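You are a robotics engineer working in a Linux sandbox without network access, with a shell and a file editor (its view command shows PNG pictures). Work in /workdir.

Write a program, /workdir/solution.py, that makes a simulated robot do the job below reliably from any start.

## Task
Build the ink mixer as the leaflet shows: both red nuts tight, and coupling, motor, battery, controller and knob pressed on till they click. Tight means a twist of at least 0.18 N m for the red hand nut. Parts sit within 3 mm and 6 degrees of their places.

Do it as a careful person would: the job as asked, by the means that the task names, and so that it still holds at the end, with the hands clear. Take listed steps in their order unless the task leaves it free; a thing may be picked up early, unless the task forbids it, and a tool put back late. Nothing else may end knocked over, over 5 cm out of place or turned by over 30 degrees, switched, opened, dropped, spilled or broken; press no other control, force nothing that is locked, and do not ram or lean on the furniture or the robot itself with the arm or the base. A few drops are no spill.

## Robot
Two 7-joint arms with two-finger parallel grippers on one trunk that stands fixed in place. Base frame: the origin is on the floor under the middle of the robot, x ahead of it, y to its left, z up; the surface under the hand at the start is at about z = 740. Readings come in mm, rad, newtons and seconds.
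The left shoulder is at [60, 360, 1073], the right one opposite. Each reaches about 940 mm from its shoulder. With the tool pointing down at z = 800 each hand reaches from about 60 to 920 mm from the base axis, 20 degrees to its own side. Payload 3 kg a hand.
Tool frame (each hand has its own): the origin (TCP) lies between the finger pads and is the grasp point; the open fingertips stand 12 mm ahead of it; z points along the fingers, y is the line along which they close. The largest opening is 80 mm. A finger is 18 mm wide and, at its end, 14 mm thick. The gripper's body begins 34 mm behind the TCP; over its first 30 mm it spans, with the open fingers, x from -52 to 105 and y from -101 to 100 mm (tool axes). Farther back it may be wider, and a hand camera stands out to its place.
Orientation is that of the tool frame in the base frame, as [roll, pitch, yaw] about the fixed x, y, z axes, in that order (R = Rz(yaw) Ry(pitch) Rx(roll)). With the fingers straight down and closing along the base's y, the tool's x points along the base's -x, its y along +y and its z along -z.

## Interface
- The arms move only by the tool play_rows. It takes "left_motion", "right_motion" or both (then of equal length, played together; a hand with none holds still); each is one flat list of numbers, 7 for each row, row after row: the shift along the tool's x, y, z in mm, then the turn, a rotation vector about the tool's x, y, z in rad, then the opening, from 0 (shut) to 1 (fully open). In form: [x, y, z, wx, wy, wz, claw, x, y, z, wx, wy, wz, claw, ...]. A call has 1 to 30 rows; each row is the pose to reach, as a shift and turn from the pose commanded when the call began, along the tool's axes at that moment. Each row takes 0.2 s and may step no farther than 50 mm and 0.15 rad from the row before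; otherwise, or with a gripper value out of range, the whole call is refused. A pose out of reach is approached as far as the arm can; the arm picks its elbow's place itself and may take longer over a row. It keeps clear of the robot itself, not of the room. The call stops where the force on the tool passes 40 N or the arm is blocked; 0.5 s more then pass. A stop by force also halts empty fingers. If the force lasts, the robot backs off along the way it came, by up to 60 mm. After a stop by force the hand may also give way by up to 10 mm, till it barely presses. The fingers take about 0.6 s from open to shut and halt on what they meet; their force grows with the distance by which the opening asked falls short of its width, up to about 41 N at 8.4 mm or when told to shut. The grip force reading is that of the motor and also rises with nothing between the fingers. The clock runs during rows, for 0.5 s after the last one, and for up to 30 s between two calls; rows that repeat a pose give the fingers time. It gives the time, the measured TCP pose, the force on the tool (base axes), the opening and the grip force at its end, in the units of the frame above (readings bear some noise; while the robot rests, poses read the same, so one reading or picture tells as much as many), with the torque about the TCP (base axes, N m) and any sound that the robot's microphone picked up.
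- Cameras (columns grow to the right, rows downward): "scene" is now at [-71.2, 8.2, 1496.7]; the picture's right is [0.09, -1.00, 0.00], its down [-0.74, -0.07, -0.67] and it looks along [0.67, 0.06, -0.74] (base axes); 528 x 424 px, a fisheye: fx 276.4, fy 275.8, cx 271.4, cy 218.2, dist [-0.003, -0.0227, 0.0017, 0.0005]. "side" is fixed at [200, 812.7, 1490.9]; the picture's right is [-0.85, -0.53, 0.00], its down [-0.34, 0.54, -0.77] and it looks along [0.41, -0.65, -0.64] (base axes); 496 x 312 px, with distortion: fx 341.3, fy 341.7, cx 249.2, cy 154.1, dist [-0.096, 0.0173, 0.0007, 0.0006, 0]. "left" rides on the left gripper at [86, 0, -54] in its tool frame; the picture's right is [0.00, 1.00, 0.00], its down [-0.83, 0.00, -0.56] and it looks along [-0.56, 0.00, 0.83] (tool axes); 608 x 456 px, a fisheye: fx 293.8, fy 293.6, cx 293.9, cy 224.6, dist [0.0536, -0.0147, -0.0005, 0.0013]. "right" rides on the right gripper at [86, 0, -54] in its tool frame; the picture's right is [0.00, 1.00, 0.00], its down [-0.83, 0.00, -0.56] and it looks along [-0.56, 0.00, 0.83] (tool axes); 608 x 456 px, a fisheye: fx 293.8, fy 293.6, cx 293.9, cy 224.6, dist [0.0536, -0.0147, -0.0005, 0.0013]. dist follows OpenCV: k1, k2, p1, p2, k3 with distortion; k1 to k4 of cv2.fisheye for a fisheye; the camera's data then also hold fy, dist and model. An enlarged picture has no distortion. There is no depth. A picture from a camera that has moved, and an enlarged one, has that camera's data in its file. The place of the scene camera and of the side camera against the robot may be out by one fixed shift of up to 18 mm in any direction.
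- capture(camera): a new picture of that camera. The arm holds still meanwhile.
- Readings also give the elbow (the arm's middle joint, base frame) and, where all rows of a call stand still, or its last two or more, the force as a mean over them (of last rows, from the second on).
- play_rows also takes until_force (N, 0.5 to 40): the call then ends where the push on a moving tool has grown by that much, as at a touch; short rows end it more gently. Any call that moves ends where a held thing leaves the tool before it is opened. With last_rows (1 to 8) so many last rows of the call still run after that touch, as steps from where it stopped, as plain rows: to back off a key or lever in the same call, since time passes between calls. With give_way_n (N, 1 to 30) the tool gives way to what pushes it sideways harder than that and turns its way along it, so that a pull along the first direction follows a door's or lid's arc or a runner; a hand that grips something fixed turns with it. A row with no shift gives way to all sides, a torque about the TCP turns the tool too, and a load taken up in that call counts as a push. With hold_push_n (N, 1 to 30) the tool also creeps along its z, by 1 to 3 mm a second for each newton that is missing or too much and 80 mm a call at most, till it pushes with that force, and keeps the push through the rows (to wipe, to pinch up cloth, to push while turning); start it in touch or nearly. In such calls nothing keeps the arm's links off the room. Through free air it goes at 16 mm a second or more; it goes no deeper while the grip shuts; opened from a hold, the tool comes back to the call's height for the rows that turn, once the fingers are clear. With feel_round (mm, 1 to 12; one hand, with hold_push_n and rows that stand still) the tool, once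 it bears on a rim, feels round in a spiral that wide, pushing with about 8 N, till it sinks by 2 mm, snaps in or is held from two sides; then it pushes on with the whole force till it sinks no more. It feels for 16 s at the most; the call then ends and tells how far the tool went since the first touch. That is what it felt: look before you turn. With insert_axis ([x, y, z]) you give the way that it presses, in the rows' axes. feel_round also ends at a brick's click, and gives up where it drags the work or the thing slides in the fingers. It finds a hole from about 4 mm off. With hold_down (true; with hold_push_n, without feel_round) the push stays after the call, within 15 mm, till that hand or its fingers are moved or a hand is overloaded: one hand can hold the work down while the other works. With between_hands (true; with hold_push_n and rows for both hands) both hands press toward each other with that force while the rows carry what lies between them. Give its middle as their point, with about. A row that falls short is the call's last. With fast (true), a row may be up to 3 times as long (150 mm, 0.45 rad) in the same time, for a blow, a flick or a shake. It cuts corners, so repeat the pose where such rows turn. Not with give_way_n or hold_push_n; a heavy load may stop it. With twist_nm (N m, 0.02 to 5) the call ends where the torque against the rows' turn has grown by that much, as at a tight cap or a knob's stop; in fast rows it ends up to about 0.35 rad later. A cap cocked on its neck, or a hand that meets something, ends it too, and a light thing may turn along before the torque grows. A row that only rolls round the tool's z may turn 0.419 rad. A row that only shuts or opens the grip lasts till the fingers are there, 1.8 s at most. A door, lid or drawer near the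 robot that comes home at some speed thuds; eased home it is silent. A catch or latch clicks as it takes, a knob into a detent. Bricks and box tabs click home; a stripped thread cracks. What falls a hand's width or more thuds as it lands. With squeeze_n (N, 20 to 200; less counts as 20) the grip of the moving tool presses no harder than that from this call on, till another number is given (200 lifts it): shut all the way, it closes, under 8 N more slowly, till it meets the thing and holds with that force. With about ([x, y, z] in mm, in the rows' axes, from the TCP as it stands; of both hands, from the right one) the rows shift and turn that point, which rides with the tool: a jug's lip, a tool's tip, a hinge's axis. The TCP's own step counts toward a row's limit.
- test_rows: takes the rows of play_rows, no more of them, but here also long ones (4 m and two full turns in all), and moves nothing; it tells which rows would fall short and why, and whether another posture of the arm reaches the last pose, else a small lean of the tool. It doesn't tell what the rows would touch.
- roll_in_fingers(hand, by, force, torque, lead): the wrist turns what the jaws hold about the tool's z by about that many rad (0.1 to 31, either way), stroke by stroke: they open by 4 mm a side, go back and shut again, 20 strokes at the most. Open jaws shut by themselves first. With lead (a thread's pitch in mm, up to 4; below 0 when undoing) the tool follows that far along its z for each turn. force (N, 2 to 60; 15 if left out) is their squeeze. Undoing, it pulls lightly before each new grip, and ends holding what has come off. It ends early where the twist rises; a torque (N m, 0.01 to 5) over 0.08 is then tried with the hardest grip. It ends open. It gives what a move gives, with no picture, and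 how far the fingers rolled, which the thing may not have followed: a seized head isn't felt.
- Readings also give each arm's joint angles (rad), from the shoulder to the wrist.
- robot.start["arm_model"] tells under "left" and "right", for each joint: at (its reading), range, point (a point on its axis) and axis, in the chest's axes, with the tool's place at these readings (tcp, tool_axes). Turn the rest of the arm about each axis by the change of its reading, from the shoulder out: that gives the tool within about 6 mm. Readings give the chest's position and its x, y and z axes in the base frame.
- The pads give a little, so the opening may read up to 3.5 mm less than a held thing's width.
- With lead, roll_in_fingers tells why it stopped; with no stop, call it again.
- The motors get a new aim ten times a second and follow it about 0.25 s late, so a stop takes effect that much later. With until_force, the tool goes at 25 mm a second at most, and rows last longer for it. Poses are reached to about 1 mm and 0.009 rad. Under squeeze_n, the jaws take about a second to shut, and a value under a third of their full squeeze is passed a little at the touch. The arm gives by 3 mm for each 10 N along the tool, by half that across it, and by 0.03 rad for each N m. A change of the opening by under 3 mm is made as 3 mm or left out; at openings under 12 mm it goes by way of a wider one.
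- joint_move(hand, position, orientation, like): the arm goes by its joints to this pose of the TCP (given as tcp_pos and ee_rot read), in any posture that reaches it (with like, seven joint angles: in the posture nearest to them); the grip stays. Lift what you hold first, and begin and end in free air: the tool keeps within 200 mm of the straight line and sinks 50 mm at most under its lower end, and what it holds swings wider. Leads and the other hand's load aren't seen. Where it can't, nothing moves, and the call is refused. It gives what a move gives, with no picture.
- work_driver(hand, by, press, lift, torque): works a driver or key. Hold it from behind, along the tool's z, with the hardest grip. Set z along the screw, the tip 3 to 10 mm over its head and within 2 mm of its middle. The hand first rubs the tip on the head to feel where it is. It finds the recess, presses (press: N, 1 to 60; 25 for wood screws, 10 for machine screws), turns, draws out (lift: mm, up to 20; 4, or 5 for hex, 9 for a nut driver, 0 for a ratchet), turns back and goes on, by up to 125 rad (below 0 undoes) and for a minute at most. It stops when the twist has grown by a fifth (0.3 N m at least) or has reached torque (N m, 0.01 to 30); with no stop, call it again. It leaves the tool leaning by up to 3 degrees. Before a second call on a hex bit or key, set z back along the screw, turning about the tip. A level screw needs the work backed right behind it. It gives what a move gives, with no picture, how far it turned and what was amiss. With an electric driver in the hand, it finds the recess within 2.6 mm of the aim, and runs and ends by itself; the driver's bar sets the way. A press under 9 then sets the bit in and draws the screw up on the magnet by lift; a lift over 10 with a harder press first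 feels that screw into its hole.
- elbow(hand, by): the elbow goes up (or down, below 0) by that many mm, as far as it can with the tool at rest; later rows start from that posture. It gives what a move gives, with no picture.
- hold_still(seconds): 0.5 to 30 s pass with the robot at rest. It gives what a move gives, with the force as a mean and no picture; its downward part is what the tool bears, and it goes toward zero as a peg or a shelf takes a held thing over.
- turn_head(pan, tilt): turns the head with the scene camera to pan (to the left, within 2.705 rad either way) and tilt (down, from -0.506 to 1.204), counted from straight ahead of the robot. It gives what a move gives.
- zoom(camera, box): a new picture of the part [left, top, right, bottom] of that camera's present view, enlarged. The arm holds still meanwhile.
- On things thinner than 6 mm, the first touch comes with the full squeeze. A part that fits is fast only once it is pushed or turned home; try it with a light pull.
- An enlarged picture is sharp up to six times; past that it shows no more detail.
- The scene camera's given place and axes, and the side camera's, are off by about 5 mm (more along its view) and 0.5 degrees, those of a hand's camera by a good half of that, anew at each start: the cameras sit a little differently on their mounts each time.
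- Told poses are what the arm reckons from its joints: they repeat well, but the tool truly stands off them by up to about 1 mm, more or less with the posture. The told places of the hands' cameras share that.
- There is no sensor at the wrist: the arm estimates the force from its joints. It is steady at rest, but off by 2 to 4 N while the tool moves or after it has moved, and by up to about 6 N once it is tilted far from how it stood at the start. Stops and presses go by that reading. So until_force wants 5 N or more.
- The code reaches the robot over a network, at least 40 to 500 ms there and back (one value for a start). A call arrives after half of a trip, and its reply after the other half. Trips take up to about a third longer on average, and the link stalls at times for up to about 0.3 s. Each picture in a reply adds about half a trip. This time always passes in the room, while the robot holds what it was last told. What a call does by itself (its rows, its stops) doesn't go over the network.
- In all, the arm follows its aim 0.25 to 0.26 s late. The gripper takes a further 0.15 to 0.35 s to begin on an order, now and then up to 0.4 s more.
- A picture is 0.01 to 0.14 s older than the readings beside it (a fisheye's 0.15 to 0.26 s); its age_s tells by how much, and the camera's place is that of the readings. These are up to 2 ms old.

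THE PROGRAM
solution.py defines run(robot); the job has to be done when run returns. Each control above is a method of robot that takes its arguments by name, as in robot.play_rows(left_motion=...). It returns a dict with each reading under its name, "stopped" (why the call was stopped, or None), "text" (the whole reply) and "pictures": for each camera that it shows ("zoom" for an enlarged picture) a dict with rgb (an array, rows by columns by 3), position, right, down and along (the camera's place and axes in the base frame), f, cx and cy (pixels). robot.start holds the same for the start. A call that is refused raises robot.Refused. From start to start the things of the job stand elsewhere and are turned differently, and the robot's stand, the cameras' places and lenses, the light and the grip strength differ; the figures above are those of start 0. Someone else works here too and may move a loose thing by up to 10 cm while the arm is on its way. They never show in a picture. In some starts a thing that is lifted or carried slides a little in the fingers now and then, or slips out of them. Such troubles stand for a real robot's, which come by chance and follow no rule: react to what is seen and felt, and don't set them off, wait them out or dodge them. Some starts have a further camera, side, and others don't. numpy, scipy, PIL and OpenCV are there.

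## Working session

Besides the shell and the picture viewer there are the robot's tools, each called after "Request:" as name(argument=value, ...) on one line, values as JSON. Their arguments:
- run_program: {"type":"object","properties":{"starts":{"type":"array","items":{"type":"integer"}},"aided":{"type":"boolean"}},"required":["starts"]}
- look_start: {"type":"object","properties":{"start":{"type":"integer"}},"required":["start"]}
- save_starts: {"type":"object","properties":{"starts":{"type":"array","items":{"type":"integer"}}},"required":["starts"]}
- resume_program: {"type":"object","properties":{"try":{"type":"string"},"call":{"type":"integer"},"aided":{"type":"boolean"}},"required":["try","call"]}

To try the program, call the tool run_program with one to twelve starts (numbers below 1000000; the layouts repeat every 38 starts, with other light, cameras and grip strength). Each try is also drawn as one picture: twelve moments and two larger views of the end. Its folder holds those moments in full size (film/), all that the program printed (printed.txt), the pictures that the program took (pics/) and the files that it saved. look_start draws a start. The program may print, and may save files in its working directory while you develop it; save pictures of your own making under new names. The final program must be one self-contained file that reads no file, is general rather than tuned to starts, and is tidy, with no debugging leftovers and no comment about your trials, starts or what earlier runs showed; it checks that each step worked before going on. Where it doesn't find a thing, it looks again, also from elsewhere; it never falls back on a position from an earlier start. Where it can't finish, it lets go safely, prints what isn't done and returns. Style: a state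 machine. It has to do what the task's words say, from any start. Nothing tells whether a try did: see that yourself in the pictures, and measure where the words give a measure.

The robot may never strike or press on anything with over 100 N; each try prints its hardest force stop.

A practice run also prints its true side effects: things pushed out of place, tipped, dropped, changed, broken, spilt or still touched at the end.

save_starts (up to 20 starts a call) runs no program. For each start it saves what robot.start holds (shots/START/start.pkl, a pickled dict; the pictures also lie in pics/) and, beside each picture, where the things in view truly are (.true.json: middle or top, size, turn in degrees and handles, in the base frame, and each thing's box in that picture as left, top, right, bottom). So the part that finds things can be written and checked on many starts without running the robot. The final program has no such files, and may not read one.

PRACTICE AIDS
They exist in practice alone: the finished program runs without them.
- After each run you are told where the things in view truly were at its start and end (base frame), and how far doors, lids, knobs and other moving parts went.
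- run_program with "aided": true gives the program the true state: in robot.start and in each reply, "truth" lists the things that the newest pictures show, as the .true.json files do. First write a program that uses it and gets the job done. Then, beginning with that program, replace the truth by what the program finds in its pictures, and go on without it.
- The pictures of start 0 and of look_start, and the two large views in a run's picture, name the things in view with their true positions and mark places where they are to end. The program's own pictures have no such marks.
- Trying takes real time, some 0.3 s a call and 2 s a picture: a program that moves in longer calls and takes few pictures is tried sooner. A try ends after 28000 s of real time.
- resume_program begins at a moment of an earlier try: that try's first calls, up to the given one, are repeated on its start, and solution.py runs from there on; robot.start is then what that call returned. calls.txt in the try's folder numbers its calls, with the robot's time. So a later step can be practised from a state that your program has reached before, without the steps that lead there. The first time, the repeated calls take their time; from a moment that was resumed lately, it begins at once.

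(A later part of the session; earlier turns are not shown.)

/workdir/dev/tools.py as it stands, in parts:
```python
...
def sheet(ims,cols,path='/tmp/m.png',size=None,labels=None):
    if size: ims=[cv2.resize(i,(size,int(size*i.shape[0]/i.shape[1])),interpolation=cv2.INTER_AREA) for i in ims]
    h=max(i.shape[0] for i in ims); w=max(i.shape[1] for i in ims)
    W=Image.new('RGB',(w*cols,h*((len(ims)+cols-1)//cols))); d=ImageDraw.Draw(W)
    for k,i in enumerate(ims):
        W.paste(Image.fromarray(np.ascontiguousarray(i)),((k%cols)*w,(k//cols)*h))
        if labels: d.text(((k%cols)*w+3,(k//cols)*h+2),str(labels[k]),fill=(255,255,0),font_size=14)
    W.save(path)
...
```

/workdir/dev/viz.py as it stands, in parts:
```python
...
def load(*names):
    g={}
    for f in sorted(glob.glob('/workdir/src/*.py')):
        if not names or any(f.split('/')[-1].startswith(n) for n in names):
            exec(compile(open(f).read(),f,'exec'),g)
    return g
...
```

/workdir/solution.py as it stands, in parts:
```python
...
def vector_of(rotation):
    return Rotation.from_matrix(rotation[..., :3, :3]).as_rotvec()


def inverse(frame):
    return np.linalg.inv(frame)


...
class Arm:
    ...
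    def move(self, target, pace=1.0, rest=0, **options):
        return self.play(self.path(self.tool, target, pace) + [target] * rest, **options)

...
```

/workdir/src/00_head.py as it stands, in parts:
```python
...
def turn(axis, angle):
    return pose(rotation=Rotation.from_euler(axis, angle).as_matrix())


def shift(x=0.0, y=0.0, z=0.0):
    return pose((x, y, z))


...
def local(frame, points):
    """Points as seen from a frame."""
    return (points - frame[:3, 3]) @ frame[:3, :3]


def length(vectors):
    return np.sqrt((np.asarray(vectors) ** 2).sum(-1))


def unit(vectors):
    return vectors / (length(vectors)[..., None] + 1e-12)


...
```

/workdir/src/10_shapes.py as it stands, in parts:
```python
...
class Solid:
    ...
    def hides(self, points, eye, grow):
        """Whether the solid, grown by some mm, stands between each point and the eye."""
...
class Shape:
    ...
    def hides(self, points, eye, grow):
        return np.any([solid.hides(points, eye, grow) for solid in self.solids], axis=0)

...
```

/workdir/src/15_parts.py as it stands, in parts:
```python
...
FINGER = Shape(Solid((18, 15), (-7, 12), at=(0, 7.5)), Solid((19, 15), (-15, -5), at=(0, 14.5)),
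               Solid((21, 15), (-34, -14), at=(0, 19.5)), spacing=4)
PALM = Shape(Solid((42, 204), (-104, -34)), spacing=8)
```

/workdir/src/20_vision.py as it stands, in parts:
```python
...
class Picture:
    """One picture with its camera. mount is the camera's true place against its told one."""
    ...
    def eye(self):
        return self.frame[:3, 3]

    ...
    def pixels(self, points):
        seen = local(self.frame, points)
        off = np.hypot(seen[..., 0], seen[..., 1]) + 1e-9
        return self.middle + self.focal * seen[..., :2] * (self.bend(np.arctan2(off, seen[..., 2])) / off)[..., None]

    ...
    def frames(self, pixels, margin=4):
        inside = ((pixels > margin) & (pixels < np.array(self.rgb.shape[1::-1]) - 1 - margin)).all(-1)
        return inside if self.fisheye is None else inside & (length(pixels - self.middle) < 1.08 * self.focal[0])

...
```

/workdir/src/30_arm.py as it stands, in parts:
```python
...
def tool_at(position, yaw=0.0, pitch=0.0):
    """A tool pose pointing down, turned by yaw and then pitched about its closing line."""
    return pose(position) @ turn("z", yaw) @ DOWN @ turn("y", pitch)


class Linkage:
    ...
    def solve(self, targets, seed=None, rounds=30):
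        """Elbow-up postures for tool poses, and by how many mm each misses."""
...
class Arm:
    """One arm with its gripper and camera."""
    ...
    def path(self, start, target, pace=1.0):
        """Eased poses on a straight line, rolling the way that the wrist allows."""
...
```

```bash
cd /workdir && cat dev/tools.py dev/viz.py dev/xlib.py; cat shots/0/pics/*scene.true.json | head -c 5000
```

```text
import numpy as np, pickle, cv2, glob, json, sys
from PIL import Image, ImageDraw
def norm(im,p=98,g=0.8):
    im=im.astype(float); return (np.clip(im/np.percentile(im,p),0,1)**g*255).astype('uint8')
def sheet(ims,cols,path='/tmp/m.png',size=None,labels=None):
    if size: ims=[cv2.resize(i,(size,int(size*i.shape[0]/i.shape[1])),interpolation=cv2.INTER_AREA) for i in ims]
    h=max(i.shape[0] for i in ims); w=max(i.shape[1] for i in ims)
    W=Image.new('RGB',(w*cols,h*((len(ims)+cols-1)//cols))); d=ImageDraw.Draw(W)
    for k,i in enumerate(ims):
        W.paste(Image.fromarray(np.ascontiguousarray(i)),((k%cols)*w,(k//cols)*h))
        if labels: d.text(((k%cols)*w+3,(k//cols)*h+2),str(labels[k]),fill=(255,255,0),font_size=14)
    W.save(path)
def last(pat='*'): return sorted(glob.glob('/workdir/runs/'+pat))[-1]
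import sys; sys.path.insert(0,'/workdir/dev')
from tools import *
def load(*names):
    g={}
    for f in sorted(glob.glob('/workdir/src/*.py')):
        if not names or any(f.split('/')[-1].startswith(n) for n in names):
            exec(compile(open(f).read(),f,'exec'),g)
    return g
G=load(); globals().update({k:v for k,v in G.items() if not k.startswith('__')})
def draw(pic,items,size=None,crop=None,others=(),gain=True):
    im=norm(pic.rgb,99.5,.75) if gain else pic.rgb.copy()
    k=1;o=np.zeros(2)
    if crop is not None:
        P,half=crop; c=pic.pixels(np.asarray(P,float)); h=half*pic.scale(P); k=(size or 400)/(2*h); o=c-h
        im=cv2.warpAffine(pic.rgb,np.array([[k,0,-k*o[0]],[0,k,-k*o[1]]]),(size or 400,size or 400),flags=cv2.INTER_CUBIC)
        im=norm(np.maximum(im,1),99.5,.75)
    im=np.ascontiguousarray(im)
    for sh,fr in items:
        p,a,c=sh.edges(local(fr,pic.eye)); p=place(fr,p); s=pic.shows(p,others)
        for u,cc in zip((pic.pixels(p)[s]-o)*k,c[s]):
            cv2.circle(im,(int(u[0]*16),int(u[1]*16)),20,(255,0,255) if cc else (0,255,255),-1,cv2.LINE_AA,4)
    return im
KIND={'stand':'stand','beaker':'beaker','paddle':'paddle','lid':'lid','tube':'spacer','bridge':'bridge','bush':'bush','nut':'nut','coupling':'coupling','motor':'motor','pack':'battery','controller':'controller','knob':'knob'}
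def kind(t): return KIND.get(t['name'].split()[-1])
def true_frame(t,sh):
    R=turn('z',np.radians(t['yaw']))
    return shift(*t['centre'])@R@shift(*-sh.centre)
import numpy as np, pickle, cv2
from PIL import Image
from scipy.spatial.transform import Rotation as Ro
def eul(R): return [float(a) for a in Ro.from_matrix(R).as_euler('xyz')]
def Rz(a): return Ro.from_euler('z',a).as_matrix()
def Ry(a): return Ro.from_euler('y',a).as_matrix()
def Rx(a): return Ro.from_euler('x',a).as_matrix()
DOWN=np.diag([-1.,1,-1])
CAMP=np.array([86.,0,-54]); CAMA=np.array([-.56,0,.83])
def fish(pic,P):
    d=np.asarray(P,float)-pic['position']
    x,y,z=d@pic['right'],d@pic['down'],d@pic['along']
    r=np.hypot(x,y)+1e-9; th=np.arctan2(r,z); k=pic['dist']
    t=th*(1+k[0]*th**2+k[1]*th**4+k[2]*th**6+k[3]*th**8)
    return np.array([pic['cx']+pic['f']*t*x/r, pic['cy']+pic['fy']*t*y/r])
def campic(robot,hand,r):
    p=dict(robot.start['pictures'][hand]); R=Ro.from_euler('xyz',r[hand+'_ee_rot']).as_matrix()
    p['position']=np.array(r[hand+'_tcp_pos'])+R@CAMP
    p['right']=R[:,1]; p['along']=R@CAMA/np.linalg.norm(CAMA); p['down']=np.cross(p['along'],p['right'])
    return p
def zoomat(robot,hand,r,P,half):
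    p=campic(robot,hand,r); u=fish(p,P); h=half*p['f']/np.linalg.norm(np.asarray(P)-p['position'])
    z=robot.zoom(camera=hand,box=[float(u[0]-h),float(u[1]-h),float(u[0]+h),float(u[1]+h)])
    return z['pictures']['zoom']
def aim(robot,hand,P,dist,yaw,elev):
    """camera axis through P; elev = angle of view from the vertical, looking along yaw"""
    R=Rz(yaw)@Ry(-(elev-0.5934))@DOWN
    a=R@CAMA
    return robot.joint_move(hand=hand,position=[float(v) for v in np.asarray(P)-a*dist-R@CAMP],orientation=eul(R))
{"time_s": 0.0, "things": [{"name": "mixer stand", "centre": [709.0, 102.0, 801.0], "size": [210.0, 150.0, 123.0], "yaw": -167.0, "tilt": 0, "foot_top_z": [740.0, 863.0], "box": [246, 159, 290, 216]}, {"name": "mixing beaker", "centre": [799.0, 522.0, 783.0], "size": [56.0, 56.0, 70.0], "yaw": 94.0, "tilt": 0, "foot_top_z": [748.0, 818.0], "box": [165, 159, 182, 180]}, {"name": "stirring paddle", "centre": [684.0, 415.0, 806.0], "size": [46.0, 46.0, 116.0], "yaw": -123.0, "tilt": 0, "foot_top_z": [748.0, 864.0], "box": [182, 171, 195, 198]}, {"name": "splash lid", "centre": [867.0, 407.0, 756.0], "size": [58.0, 58.0, 16.0], "yaw": 59.0, "tilt": 0, "foot_top_z": [748.0, 764.0], "box": [196, 161, 210, 170]}, {"name": "spacer tube", "centre": [625.0, 567.0, 792.0], "size": [24.0, 24.0, 88.0], "yaw": -34.0, "tilt": 0, "foot_top_z": [748.0, 836.0], "box": [143, 185, 155, 205]}, {"name": "spacer tube", "centre": [676.0, 553.0, 792.0], "size": [24.0, 24.0, 88.0], "yaw": -61.0, "tilt": 0, "foot_top_z": [748.0, 836.0], "box": [151, 176, 163, 196]}, {"name": "mixer bridge", "centre": [805.0, -150.0, 756.0], "size": [186.0, 152.0, 17.0], "yaw": -90.0, "tilt": 0, "foot_top_z": [748.0, 765.0], "box": [308, 168, 352, 195]}, {"name": "shaft bush", "centre": [750.0, 426.0, 756.0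], "size": [28.0, 28.0, 17.0], "yaw": 81.0, "tilt": 0, "foot_top_z": [748.0, 765.0]}, {"name": "red hand nut", "centre": [564.0, -79.0, 757.0], "size": [28.0, 28.0, 18.0], "yaw": 150.0, "tilt": 0, "foot_top_z": [748.0, 766.0], "box": [310, 220, 319, 227]}, {"name": "red hand nut", "centre": [591.0, -243.0, 757.0], "size": [28.0, 28.0, 18.0], "yaw": 105.0, "tilt": 0, "foot_top_z": [748.0, 766.0], "box": [354, 217, 362, 225]}, {"name": "drive coupling", "centre": [578.0, 416.0, 757.0], "size": [24.0, 24.0, 19.0], "yaw": 74.0, "tilt": 0, "foot_top_z": [748.0, 767.0]}, {"name": "mixer motor", "centre": [614.0, 288.0, 772.0], "size": [48.0, 48.0, 84.0], "yaw": 84.0, "tilt": 90, "foot_top_z": [748.0, 796.0], "box": [203, 197, 227, 212]}, {"name": "battery pack", "centre": [680.0, -69.0, 763.0], "size": [50.0, 30.0, 40.0], "yaw": -170.0, "tilt": 90, "foot_top_z": [748.0, 778.0], "box": [304, 192, 317, 206]}, {"name": "speed controller", "centre": [665.0, -123.0, 763.0], "size": [40.0, 30.0, 31.0], "yaw": -176.0, "tilt": 0, "foot_top_z": [748.0, 779.0], "box": [321, 199, 330, 209]}, {"name": "speed knob", "centre": [468.0, -173.0, 749.0], "size": [24.0, 24.0, 18.0], "yaw": 24.0, "tilt": 0, "foot_top_z": [740.0, 758.0], "box": [337, 244, 346, 253]}, {"name": "mixer parts board", "centre": [730.0, -175.0, 744.0], "size": [300.0, 340.0, 8.0], "yaw": -90.0, "tilt": 0, "foot_top_z": [740.0, 748.0], "box": [299, 166, 379, 231]}]}
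```

Request:
run_program(starts=[11,2,4])

```text
start 11: the program ran to its end; ended at 29 s after 16 calls; force stops 0; side effects: none; picture: runs/009_start11/film.png
truly, at the start (base frame, mm): mixer stand middle [698.0, 73.0, 801.0], turned -148.0 degrees; mixing beaker middle [641.0, 541.0, 779.0], turned -51.0 degrees; stirring paddle middle [748.0, 339.0, 806.0], turned -179.0 degrees; splash lid middle [656.0, 317.0, 756.0], turned 44.0 degrees; spacer tube middle [714.0, 435.0, 792.0], turned -9.0 degrees; spacer tube middle [611.0, 387.0, 792.0], turned -180.0 degrees; mixer bridge middle [755.0, -200.0, 756.0], turned -90.0 degrees; shaft bush middle [573.0, 513.0, 756.0], turned 7.0 degrees; red hand nut middle [499.0, -37.0, 749.0], turned 79.0 degrees; red hand nut middle [517.0, -403.0, 754.0], turned 5.0 degrees; drive coupling middle [556.0, 449.0, 757.0], turned -177.0 degrees; mixer motor middle [522.0, 275.0, 772.0], turned -25.0 degrees; battery pack middle [587.0, -104.0, 763.0], turned 58.0 degrees; speed controller middle [634.0, -229.0, 763.0], turned -40.0 degrees; speed knob middle [608.0, -341.0, 757.0], turned 127.0 degrees; mixer parts board middle [680.0, 365.0, 752.0], turned -90.0 degrees
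truly, at the end (base frame, mm): mixer stand middle [698.0, 73.0, 801.0], turned -148.0 degrees; mixing beaker middle [641.0, 541.0, 779.0], turned -51.0 degrees; stirring paddle middle [748.0, 339.0, 806.0], turned -179.0 degrees; splash lid middle [656.0, 317.0, 756.0], turned 44.0 degrees; spacer tube middle [714.0, 435.0, 792.0], turned -9.0 degrees; spacer tube middle [611.0, 387.0, 792.0], turned -180.0 degrees; mixer bridge middle [755.0, -200.0, 756.0], turned -90.0 degrees; shaft bush middle [573.0, 513.0, 756.0], turned 7.0 degrees; red hand nut middle [499.0, -37.0, 749.0], turned 79.0 degrees; red hand nut middle [517.0, -403.0, 754.0], turned 5.0 degrees; drive coupling middle [556.0, 449.0, 757.0], turned -177.0 degrees; mixer motor middle [522.0, 275.0, 772.0], turned -25.0 degrees; battery pack middle [587.0, -104.0, 763.0], turned 58.0 degrees; speed controller middle [634.0, -229.0, 763.0], turned -40.0 degrees; speed knob middle [608.0, -341.0, 757.0], turned 127.0 degrees; mixer parts board middle [680.0, -225.0, 744.0], turned -90.0 degrees

start 2: the program ran to its end; ended at 32 s after 16 calls; force stops 0; side effects: none; picture: runs/009_start2/film.png
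truly, at the start (base frame, mm): mixer stand middle [731.0, 96.0, 801.0], turned 166.0 degrees; mixing beaker middle [822.0, 521.0, 783.0], turned 83.0 degrees; stirring paddle middle [809.0, 425.0, 806.0], turned 31.0 degrees; splash lid middle [710.0, 369.0, 756.0], turned 26.0 degrees; spacer tube middle [753.0, 533.0, 792.0], turned -70.0 degrees; spacer tube middle [631.0, 488.0, 792.0], turned -49.0 degrees; mixer bridge middle [805.0, -150.0, 756.0], turned -90.0 degrees; shaft bush middle [651.0, 580.0, 748.0], turned 100.0 degrees; red hand nut middle [598.0, -91.0, 757.0], turned 85.0 degrees; red hand nut middle [593.0, -373.0, 749.0], turned -21.0 degrees; drive coupling middle [494.0, 434.0, 749.0], turned 60.0 degrees; mixer motor middle [516.0, 293.0, 763.0], turned -97.0 degrees; battery pack middle [714.0, -332.0, 761.0], turned -90.0 degrees; speed controller middle [693.0, -176.0, 763.0], turned 90.0 degrees; speed knob middle [621.0, -151.0, 757.0], turned -73.0 degrees; mixer parts board middle [730.0, 415.0, 752.0], turned -90.0 degrees
truly, at the end (base frame, mm): mixer stand middle [731.0, 96.0, 801.0], turned 166.0 degrees; mixing beaker middle [822.0, 521.0, 783.0], turned 83.0 degrees; stirring paddle middle [809.0, 425.0, 806.0], turned 31.0 degrees; splash lid middle [710.0, 369.0, 756.0], turned 26.0 degrees; spacer tube middle [753.0, 533.0, 792.0], turned -70.0 degrees; spacer tube middle [631.0, 488.0, 792.0], turned -49.0 degrees; mixer bridge middle [805.0, -150.0, 756.0], turned -90.0 degrees; shaft bush middle [651.0, 580.0, 748.0], turned 100.0 degrees; red hand nut middle [598.0, -91.0, 757.0], turned 85.0 degrees; red hand nut middle [593.0, -373.0, 749.0], turned -21.0 degrees; drive coupling middle [494.0, 434.0, 749.0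], turned 60.0 degrees; mixer motor middle [516.0, 293.0, 763.0], turned -97.0 degrees; battery pack middle [714.0, -332.0, 761.0], turned -90.0 degrees; speed controller middle [693.0, -176.0, 763.0], turned 90.0 degrees; speed knob middle [621.0, -151.0, 757.0], turned -73.0 degrees; mixer parts board middle [730.0, -175.0, 744.0], turned -90.0 degrees

start 4: the program ran to its end; ended at 29 s after 16 calls; force stops 0; side effects: none; picture: runs/009_start4/film.png
truly, at the start (base frame, mm): mixer stand middle [718.0, 182.0, 801.0], turned 175.0 degrees; mixing beaker middle [790.0, 691.0, 779.0], turned -149.0 degrees; stirring paddle middle [760.0, 585.0, 806.0], turned 126.0 degrees; splash lid middle [761.0, 373.0, 756.0], turned -17.0 degrees; spacer tube middle [701.0, 492.0, 792.0], turned 89.0 degrees; spacer tube middle [630.0, 614.0, 792.0], turned -55.0 degrees; mixer bridge middle [747.0, -60.0, 756.0], turned -91.0 degrees; shaft bush middle [585.0, 683.0, 748.0], turned -97.0 degrees; red hand nut middle [558.0, 128.0, 749.0], turned -130.0 degrees; red hand nut middle [479.0, -179.0, 749.0], turned 142.0 degrees; drive coupling middle [497.0, 643.0, 749.0], turned -102.0 degrees; mixer motor middle [461.0, 447.0, 764.0], turned 23.0 degrees; battery pack middle [732.0, -213.0, 763.0], turned 35.0 degrees; speed controller middle [584.0, -4.0, 763.0], turned 26.0 degrees; speed knob middle [463.0, -65.0, 749.0], turned -11.0 degrees; mixer parts board middle [680.0, 515.0, 752.0], turned -90.0 degrees
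truly, at the end (base frame, mm): mixer stand middle [718.0, 182.0, 801.0], turned 175.0 degrees; mixing beaker middle [790.0, 691.0, 779.0], turned -149.0 degrees; stirring paddle middle [760.0, 585.0, 806.0], turned 126.0 degrees; splash lid middle [761.0, 373.0, 756.0], turned -17.0 degrees; spacer tube middle [701.0, 492.0, 792.0], turned 89.0 degrees; spacer tube middle [630.0, 614.0, 792.0], turned -55.0 degrees; mixer bridge middle [747.0, -60.0, 756.0], turned -91.0 degrees; shaft bush middle [585.0, 683.0, 748.0], turned -97.0 degrees; red hand nut middle [558.0, 128.0, 749.0], turned -130.0 degrees; red hand nut middle [479.0, -179.0, 749.0], turned 142.0 degrees; drive coupling middle [497.0, 643.0, 749.0], turned -102.0 degrees; mixer motor middle [461.0, 447.0, 764.0], turned 23.0 degrees; battery pack middle [732.0, -213.0, 763.0], turned 35.0 degrees; speed controller middle [584.0, -4.0, 763.0], turned 26.0 degrees; speed knob middle [463.0, -65.0, 749.0], turned -11.0 degrees; mixer parts board middle [672.0, -83.0, 744.0], turned -91.0 degrees
```

```bash
cd /workdir && ls runs && cat > dev/m4.py <<'E'
import sys; sys.path.insert(0,'/workdir/dev')
from tools import *
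out=pickle.load(open(sys.argv[1]+'/out.pkl','rb'))
sheet([o[1]['rgb'] for o in out],3,size=600)
E
python3 dev/m4.py runs/009_start11
```

```text
003_start0
004_start0
005_start0
006_start0
007_start0
008_start0
009_start11
009_start2
009_start4
```

View /tmp/m.png

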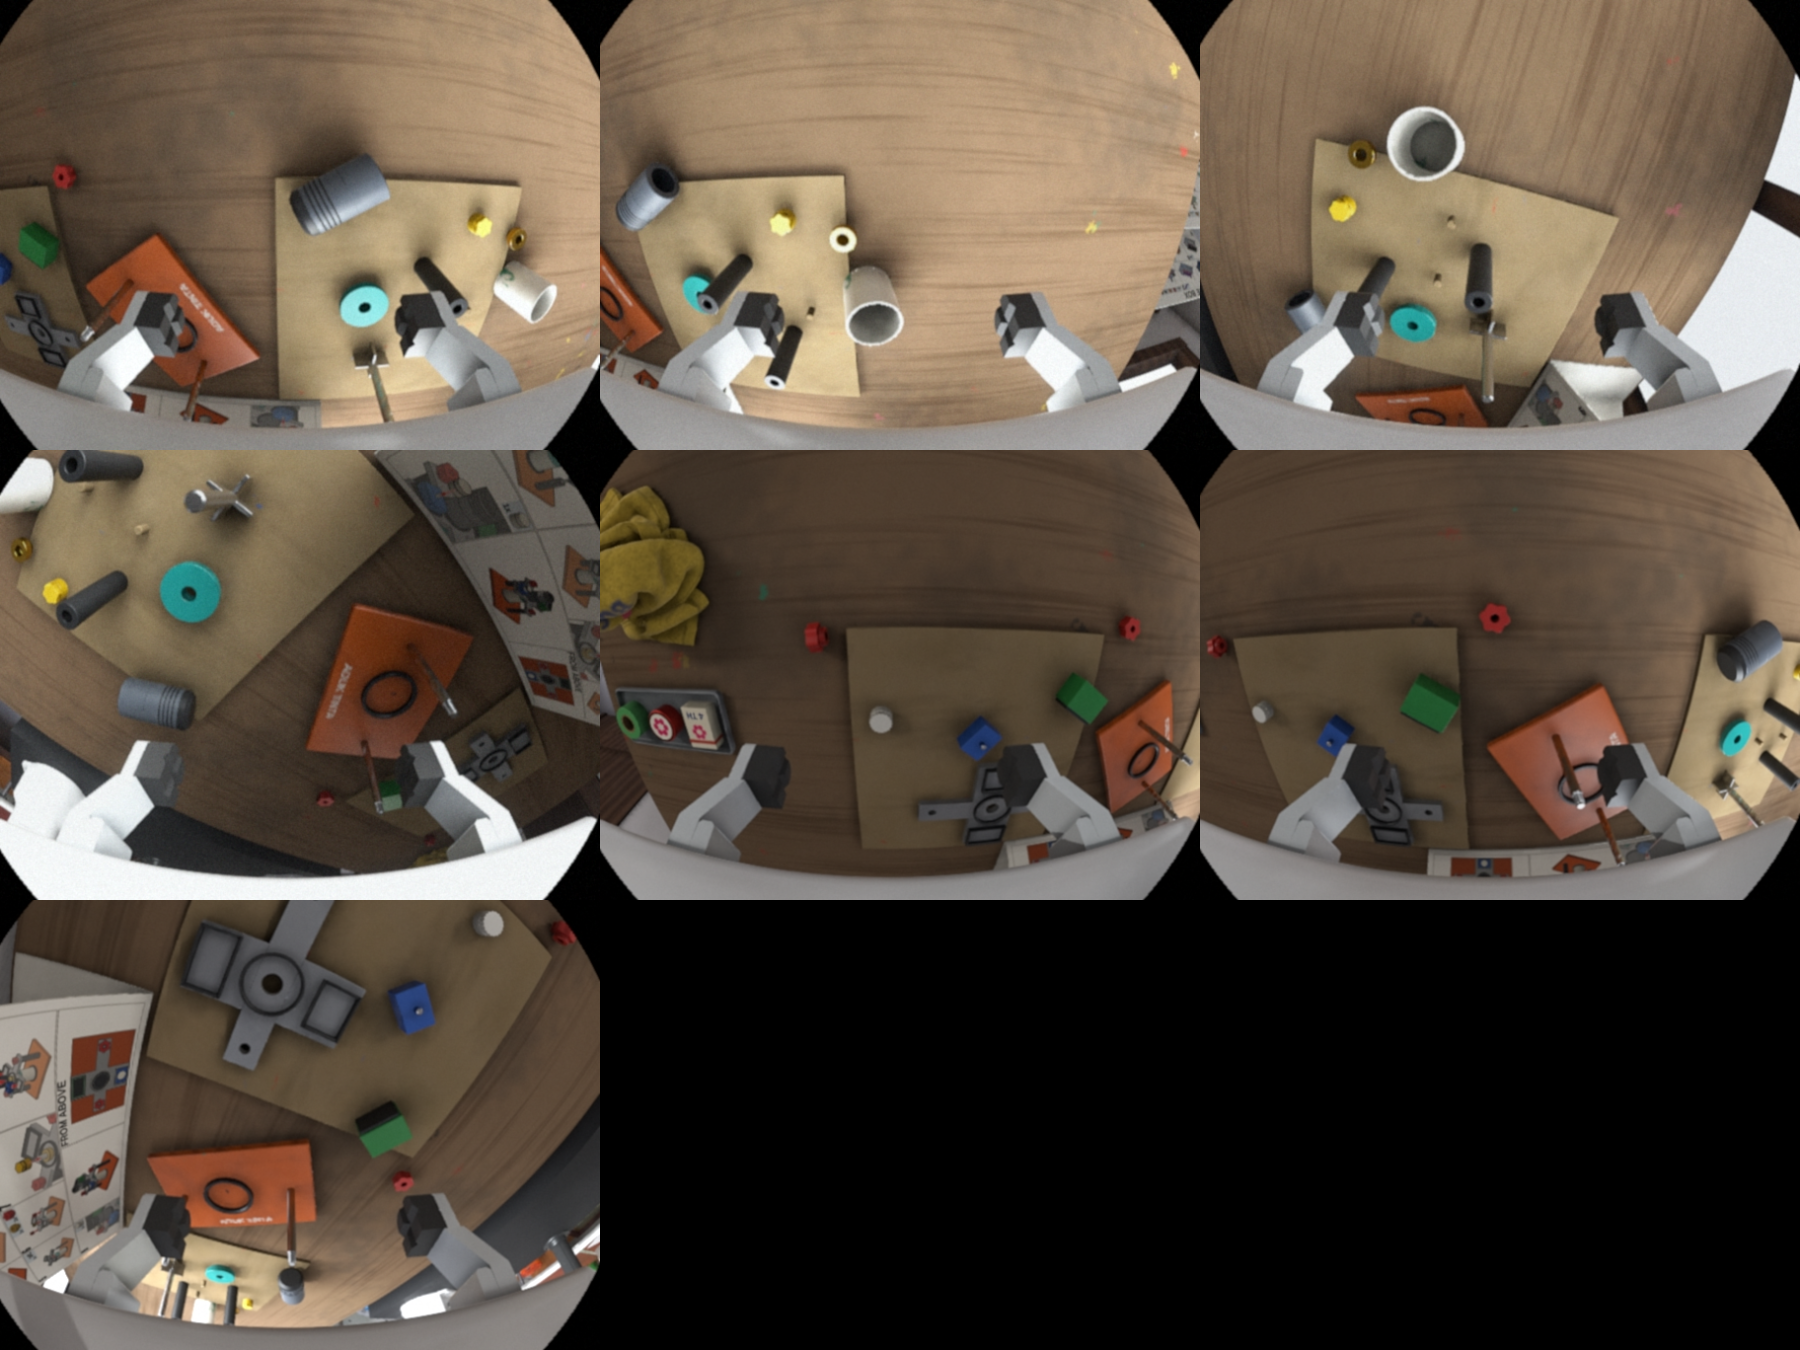

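```bash
cd /workdir && python3 dev/m4.py runs/009_start2 && cp /tmp/m.png /tmp/m2.png && python3 dev/m4.py runs/009_start4
```

```text
(no output)
```

View /tmp/m2.png

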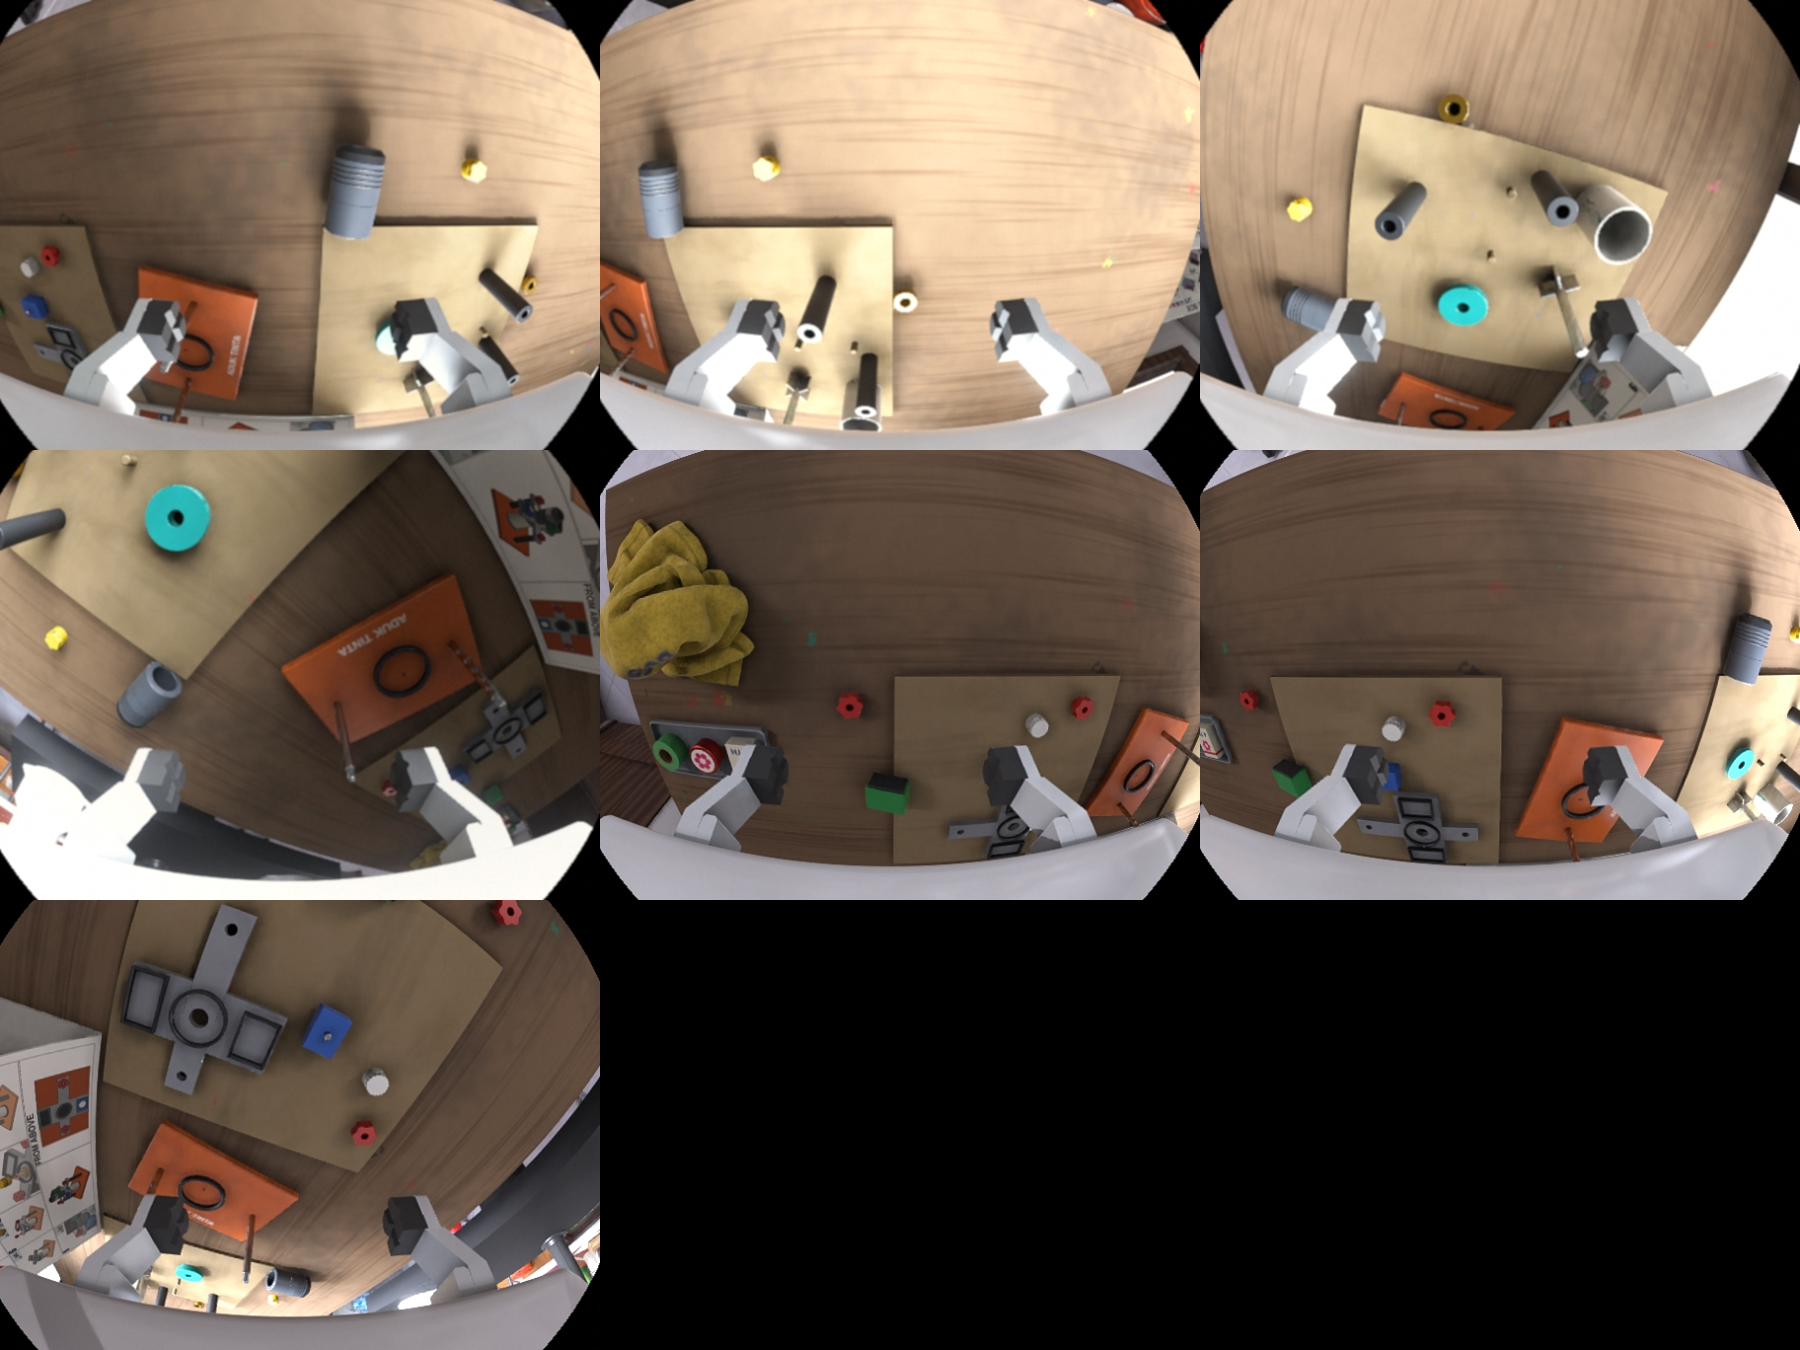

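View /tmp/m.png

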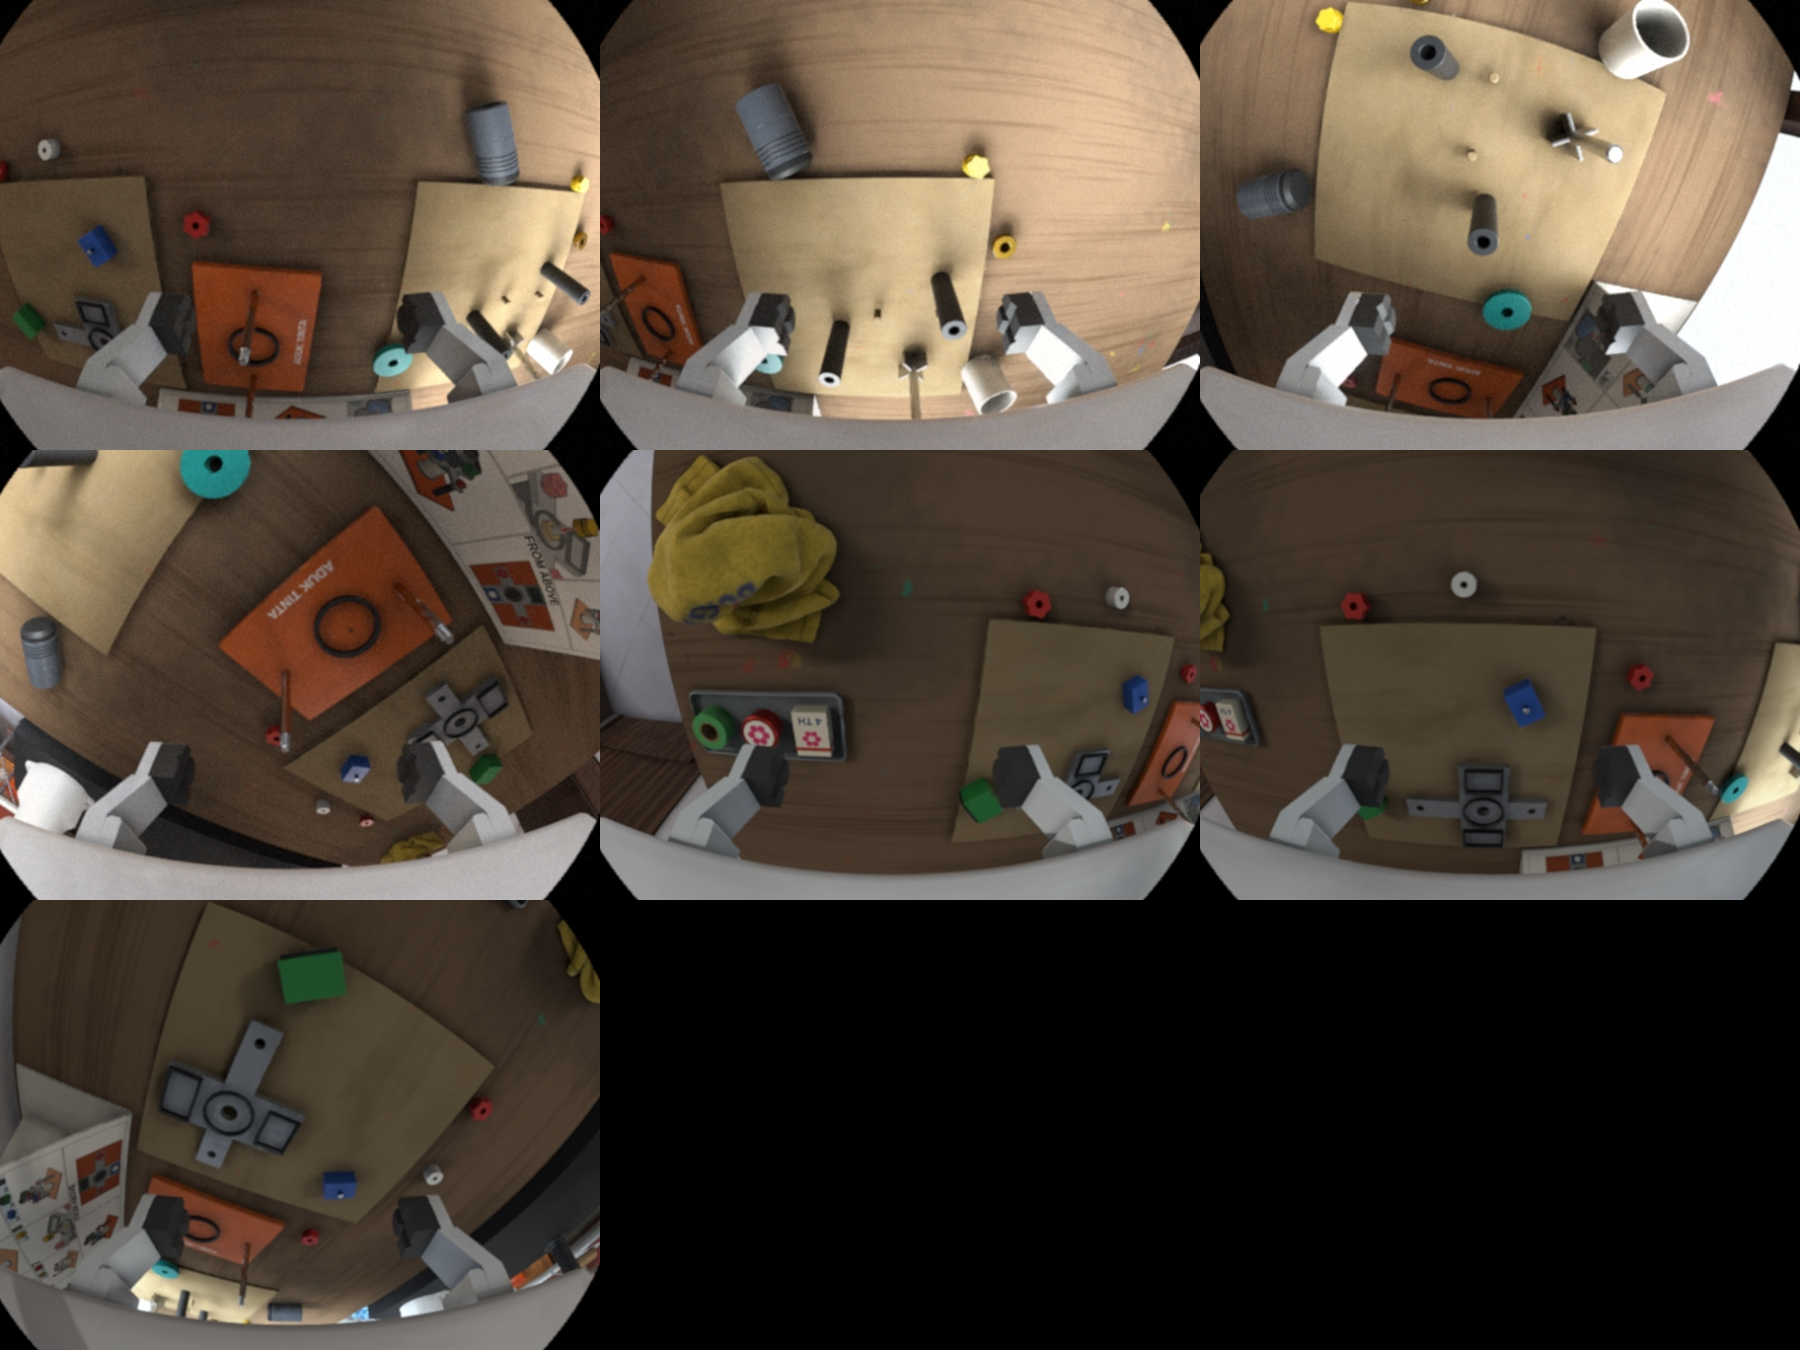

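```bash
cd /workdir && cat > dev/m5.py <<'E'
import sys; sys.path.insert(0,'/workdir/dev')
from viz import *
st=pickle.load(open('shots/0/start.pkl','rb'))
class R: start=st
arms={s:Arm(R,s) for s in ('left','right')}
print(arms['left'].linkage.low,arms['left'].linkage.high)
X,Y=np.meshgrid(np.arange(380,950,25),np.arange(-480,760,25)); P=np.c_[X.ravel(),Y.ravel(),np.full(X.size,760.)]
def cover(side,x,y,yaw,pitch=.25,z=980):
    a=arms[side]; T=tool_at((x,y,z),yaw,pitch); p=Picture(a.lens,np.eye(4)); p.told=T@a.camera
    f=shift(y=40); bl=[(FINGER,T@f),(FINGER,T@turn('z',np.pi)@f),(PALM,T)]
    s=p.frames(p.pixels(P),15)
    for sh,fr in bl: s&=~sh.hides(local(fr,P),local(fr,p.eye),5)
    d=P-p.eye; res=294/length(d); glare=(unit(d)[:,0]>0.35)&(P[:,1]>250)
    return s*np.clip((res-.55)/.3,0,1)*np.where(glare,.7,1)
C=[];V=[]
for side,ys in (('left',range(100,701,50)),('right',range(-450,151,50))):
    c=[(side,x,y,yaw) for x in range(450,801,50) for y in ys for yaw in np.radians(range(-135,136,45))]
    q,miss=arms[side].linkage.solve(np.array([tool_at((x,y,980),yaw,.25) for _,x,y,yaw in c]))
    for v,m,qq in zip(c,miss,q):
        if m<1 and abs(qq[6])<2.8 and np.hypot(v[1]-60,v[2]-360*arms[side].out)<770: V.append(v); C.append(cover(*v))
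C=np.array(C); print(C.shape)
def cost(t): return (np.exp(-t*1.2)).sum(-1)
for n in (8,10,12):
    sel=list(np.random.default_rng(0).choice(len(C),n))
    for it in range(6):
        for k in range(n):
            rest=C[sel].sum(0)-C[sel[k]]; sel[k]=int(cost(rest+C).argmin())
    t=C[sel].sum(0); print(n,cost(t),t.min(),np.percentile(t,[5,50])); print(sorted([(V[s][0],V[s][1],V[s][2],round(np.degrees(V[s][3]))) for s in sel]))
E
python3 dev/m5.py
```

```text
[-2.86234 -1.72788 -2.86234  0.10472 -2.86234 -0.57596 -3.64774] [2.86234 1.72788 2.86234 3.03687 2.86234 3.12414 2.07694]
(1224, 1150)
8 135.90597383987603 0.0 [1.02195969 1.96977159]
[('left', 550, 500, 0), ('left', 750, 150, 45), ('left', 750, 500, 45), ('left', 800, 550, -135), ('right', 550, -150, 0), ('right', 550, 100, 0), ('right', 650, -300, 90), ('right', 750, -300, -45)]
10 82.26506854667792 0.38198178376067476 [1.40326699 2.4331565 ]
[('left', 550, 450, 0), ('left', 650, 600, -90), ('left', 800, 150, 45), ('left', 800, 350, 0), ('left', 800, 550, -90), ('right', 550, -150, 0), ('right', 550, 150, 0), ('right', 650, -300, 90), ('right', 750, -300, 90), ('right', 750, -150, 45)]
12 52.39168657262742 0.8481452103079454 [1.75559157 2.93267806]
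[('left', 550, 400, 0), ('left', 650, 550, -90), ('left', 700, 300, -90), ('left', 700, 600, -90), ('left', 750, 150, 45), ('left', 800, 550, -135), ('right', 550, -150, 0), ('right', 600, -300, 90), ('right', 650, -50, -90), ('right', 650, 100, 135), ('right', 700, -300, 90), ('right', 800, -300, -45)]
```

```bash
cd /workdir && cat > dev/e3.py <<'E'

import pickle
VIEWS = dict(left=((550, 400, 0), (600, 580, -90), (720, 620, -90), (800, 550, -135), (700, 300, -90), (750, 150, 45)),
             right=((550, -150, 0), (600, -300, 90), (720, -300, 90), (800, -300, -45), (650, -50, -90), (650, 100, 135)))
def run(robot):
    L,R=Arm(robot,'left'),Arm(robot,'right'); out=[]
    R.move(tool_at((430,-430,1080)))
    for a,b in ((L,R),(R,L)):
        if a is R: b.move(tool_at((430,430,1080)))
        for x,y,yaw in VIEWS[a.side]:
            T=tool_at((x,y,980),np.radians(yaw),.25); ok=a.move(T,rest=2)
            d=robot.capture(camera=a.side); out.append((a.side,d['pictures'][a.side],a.tool,a.width))
            e=inverse(T)@a.tool
            if not ok or length(e[:3,3])>3: print(a.side,x,y,yaw,ok,e[:3,3],vector_of(e),a.reply['text'][:300])
    pickle.dump(out,open('out.pkl','wb'))
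E
cat src/*.py dev/e3.py > solution.py
```

```text
(no output)
```

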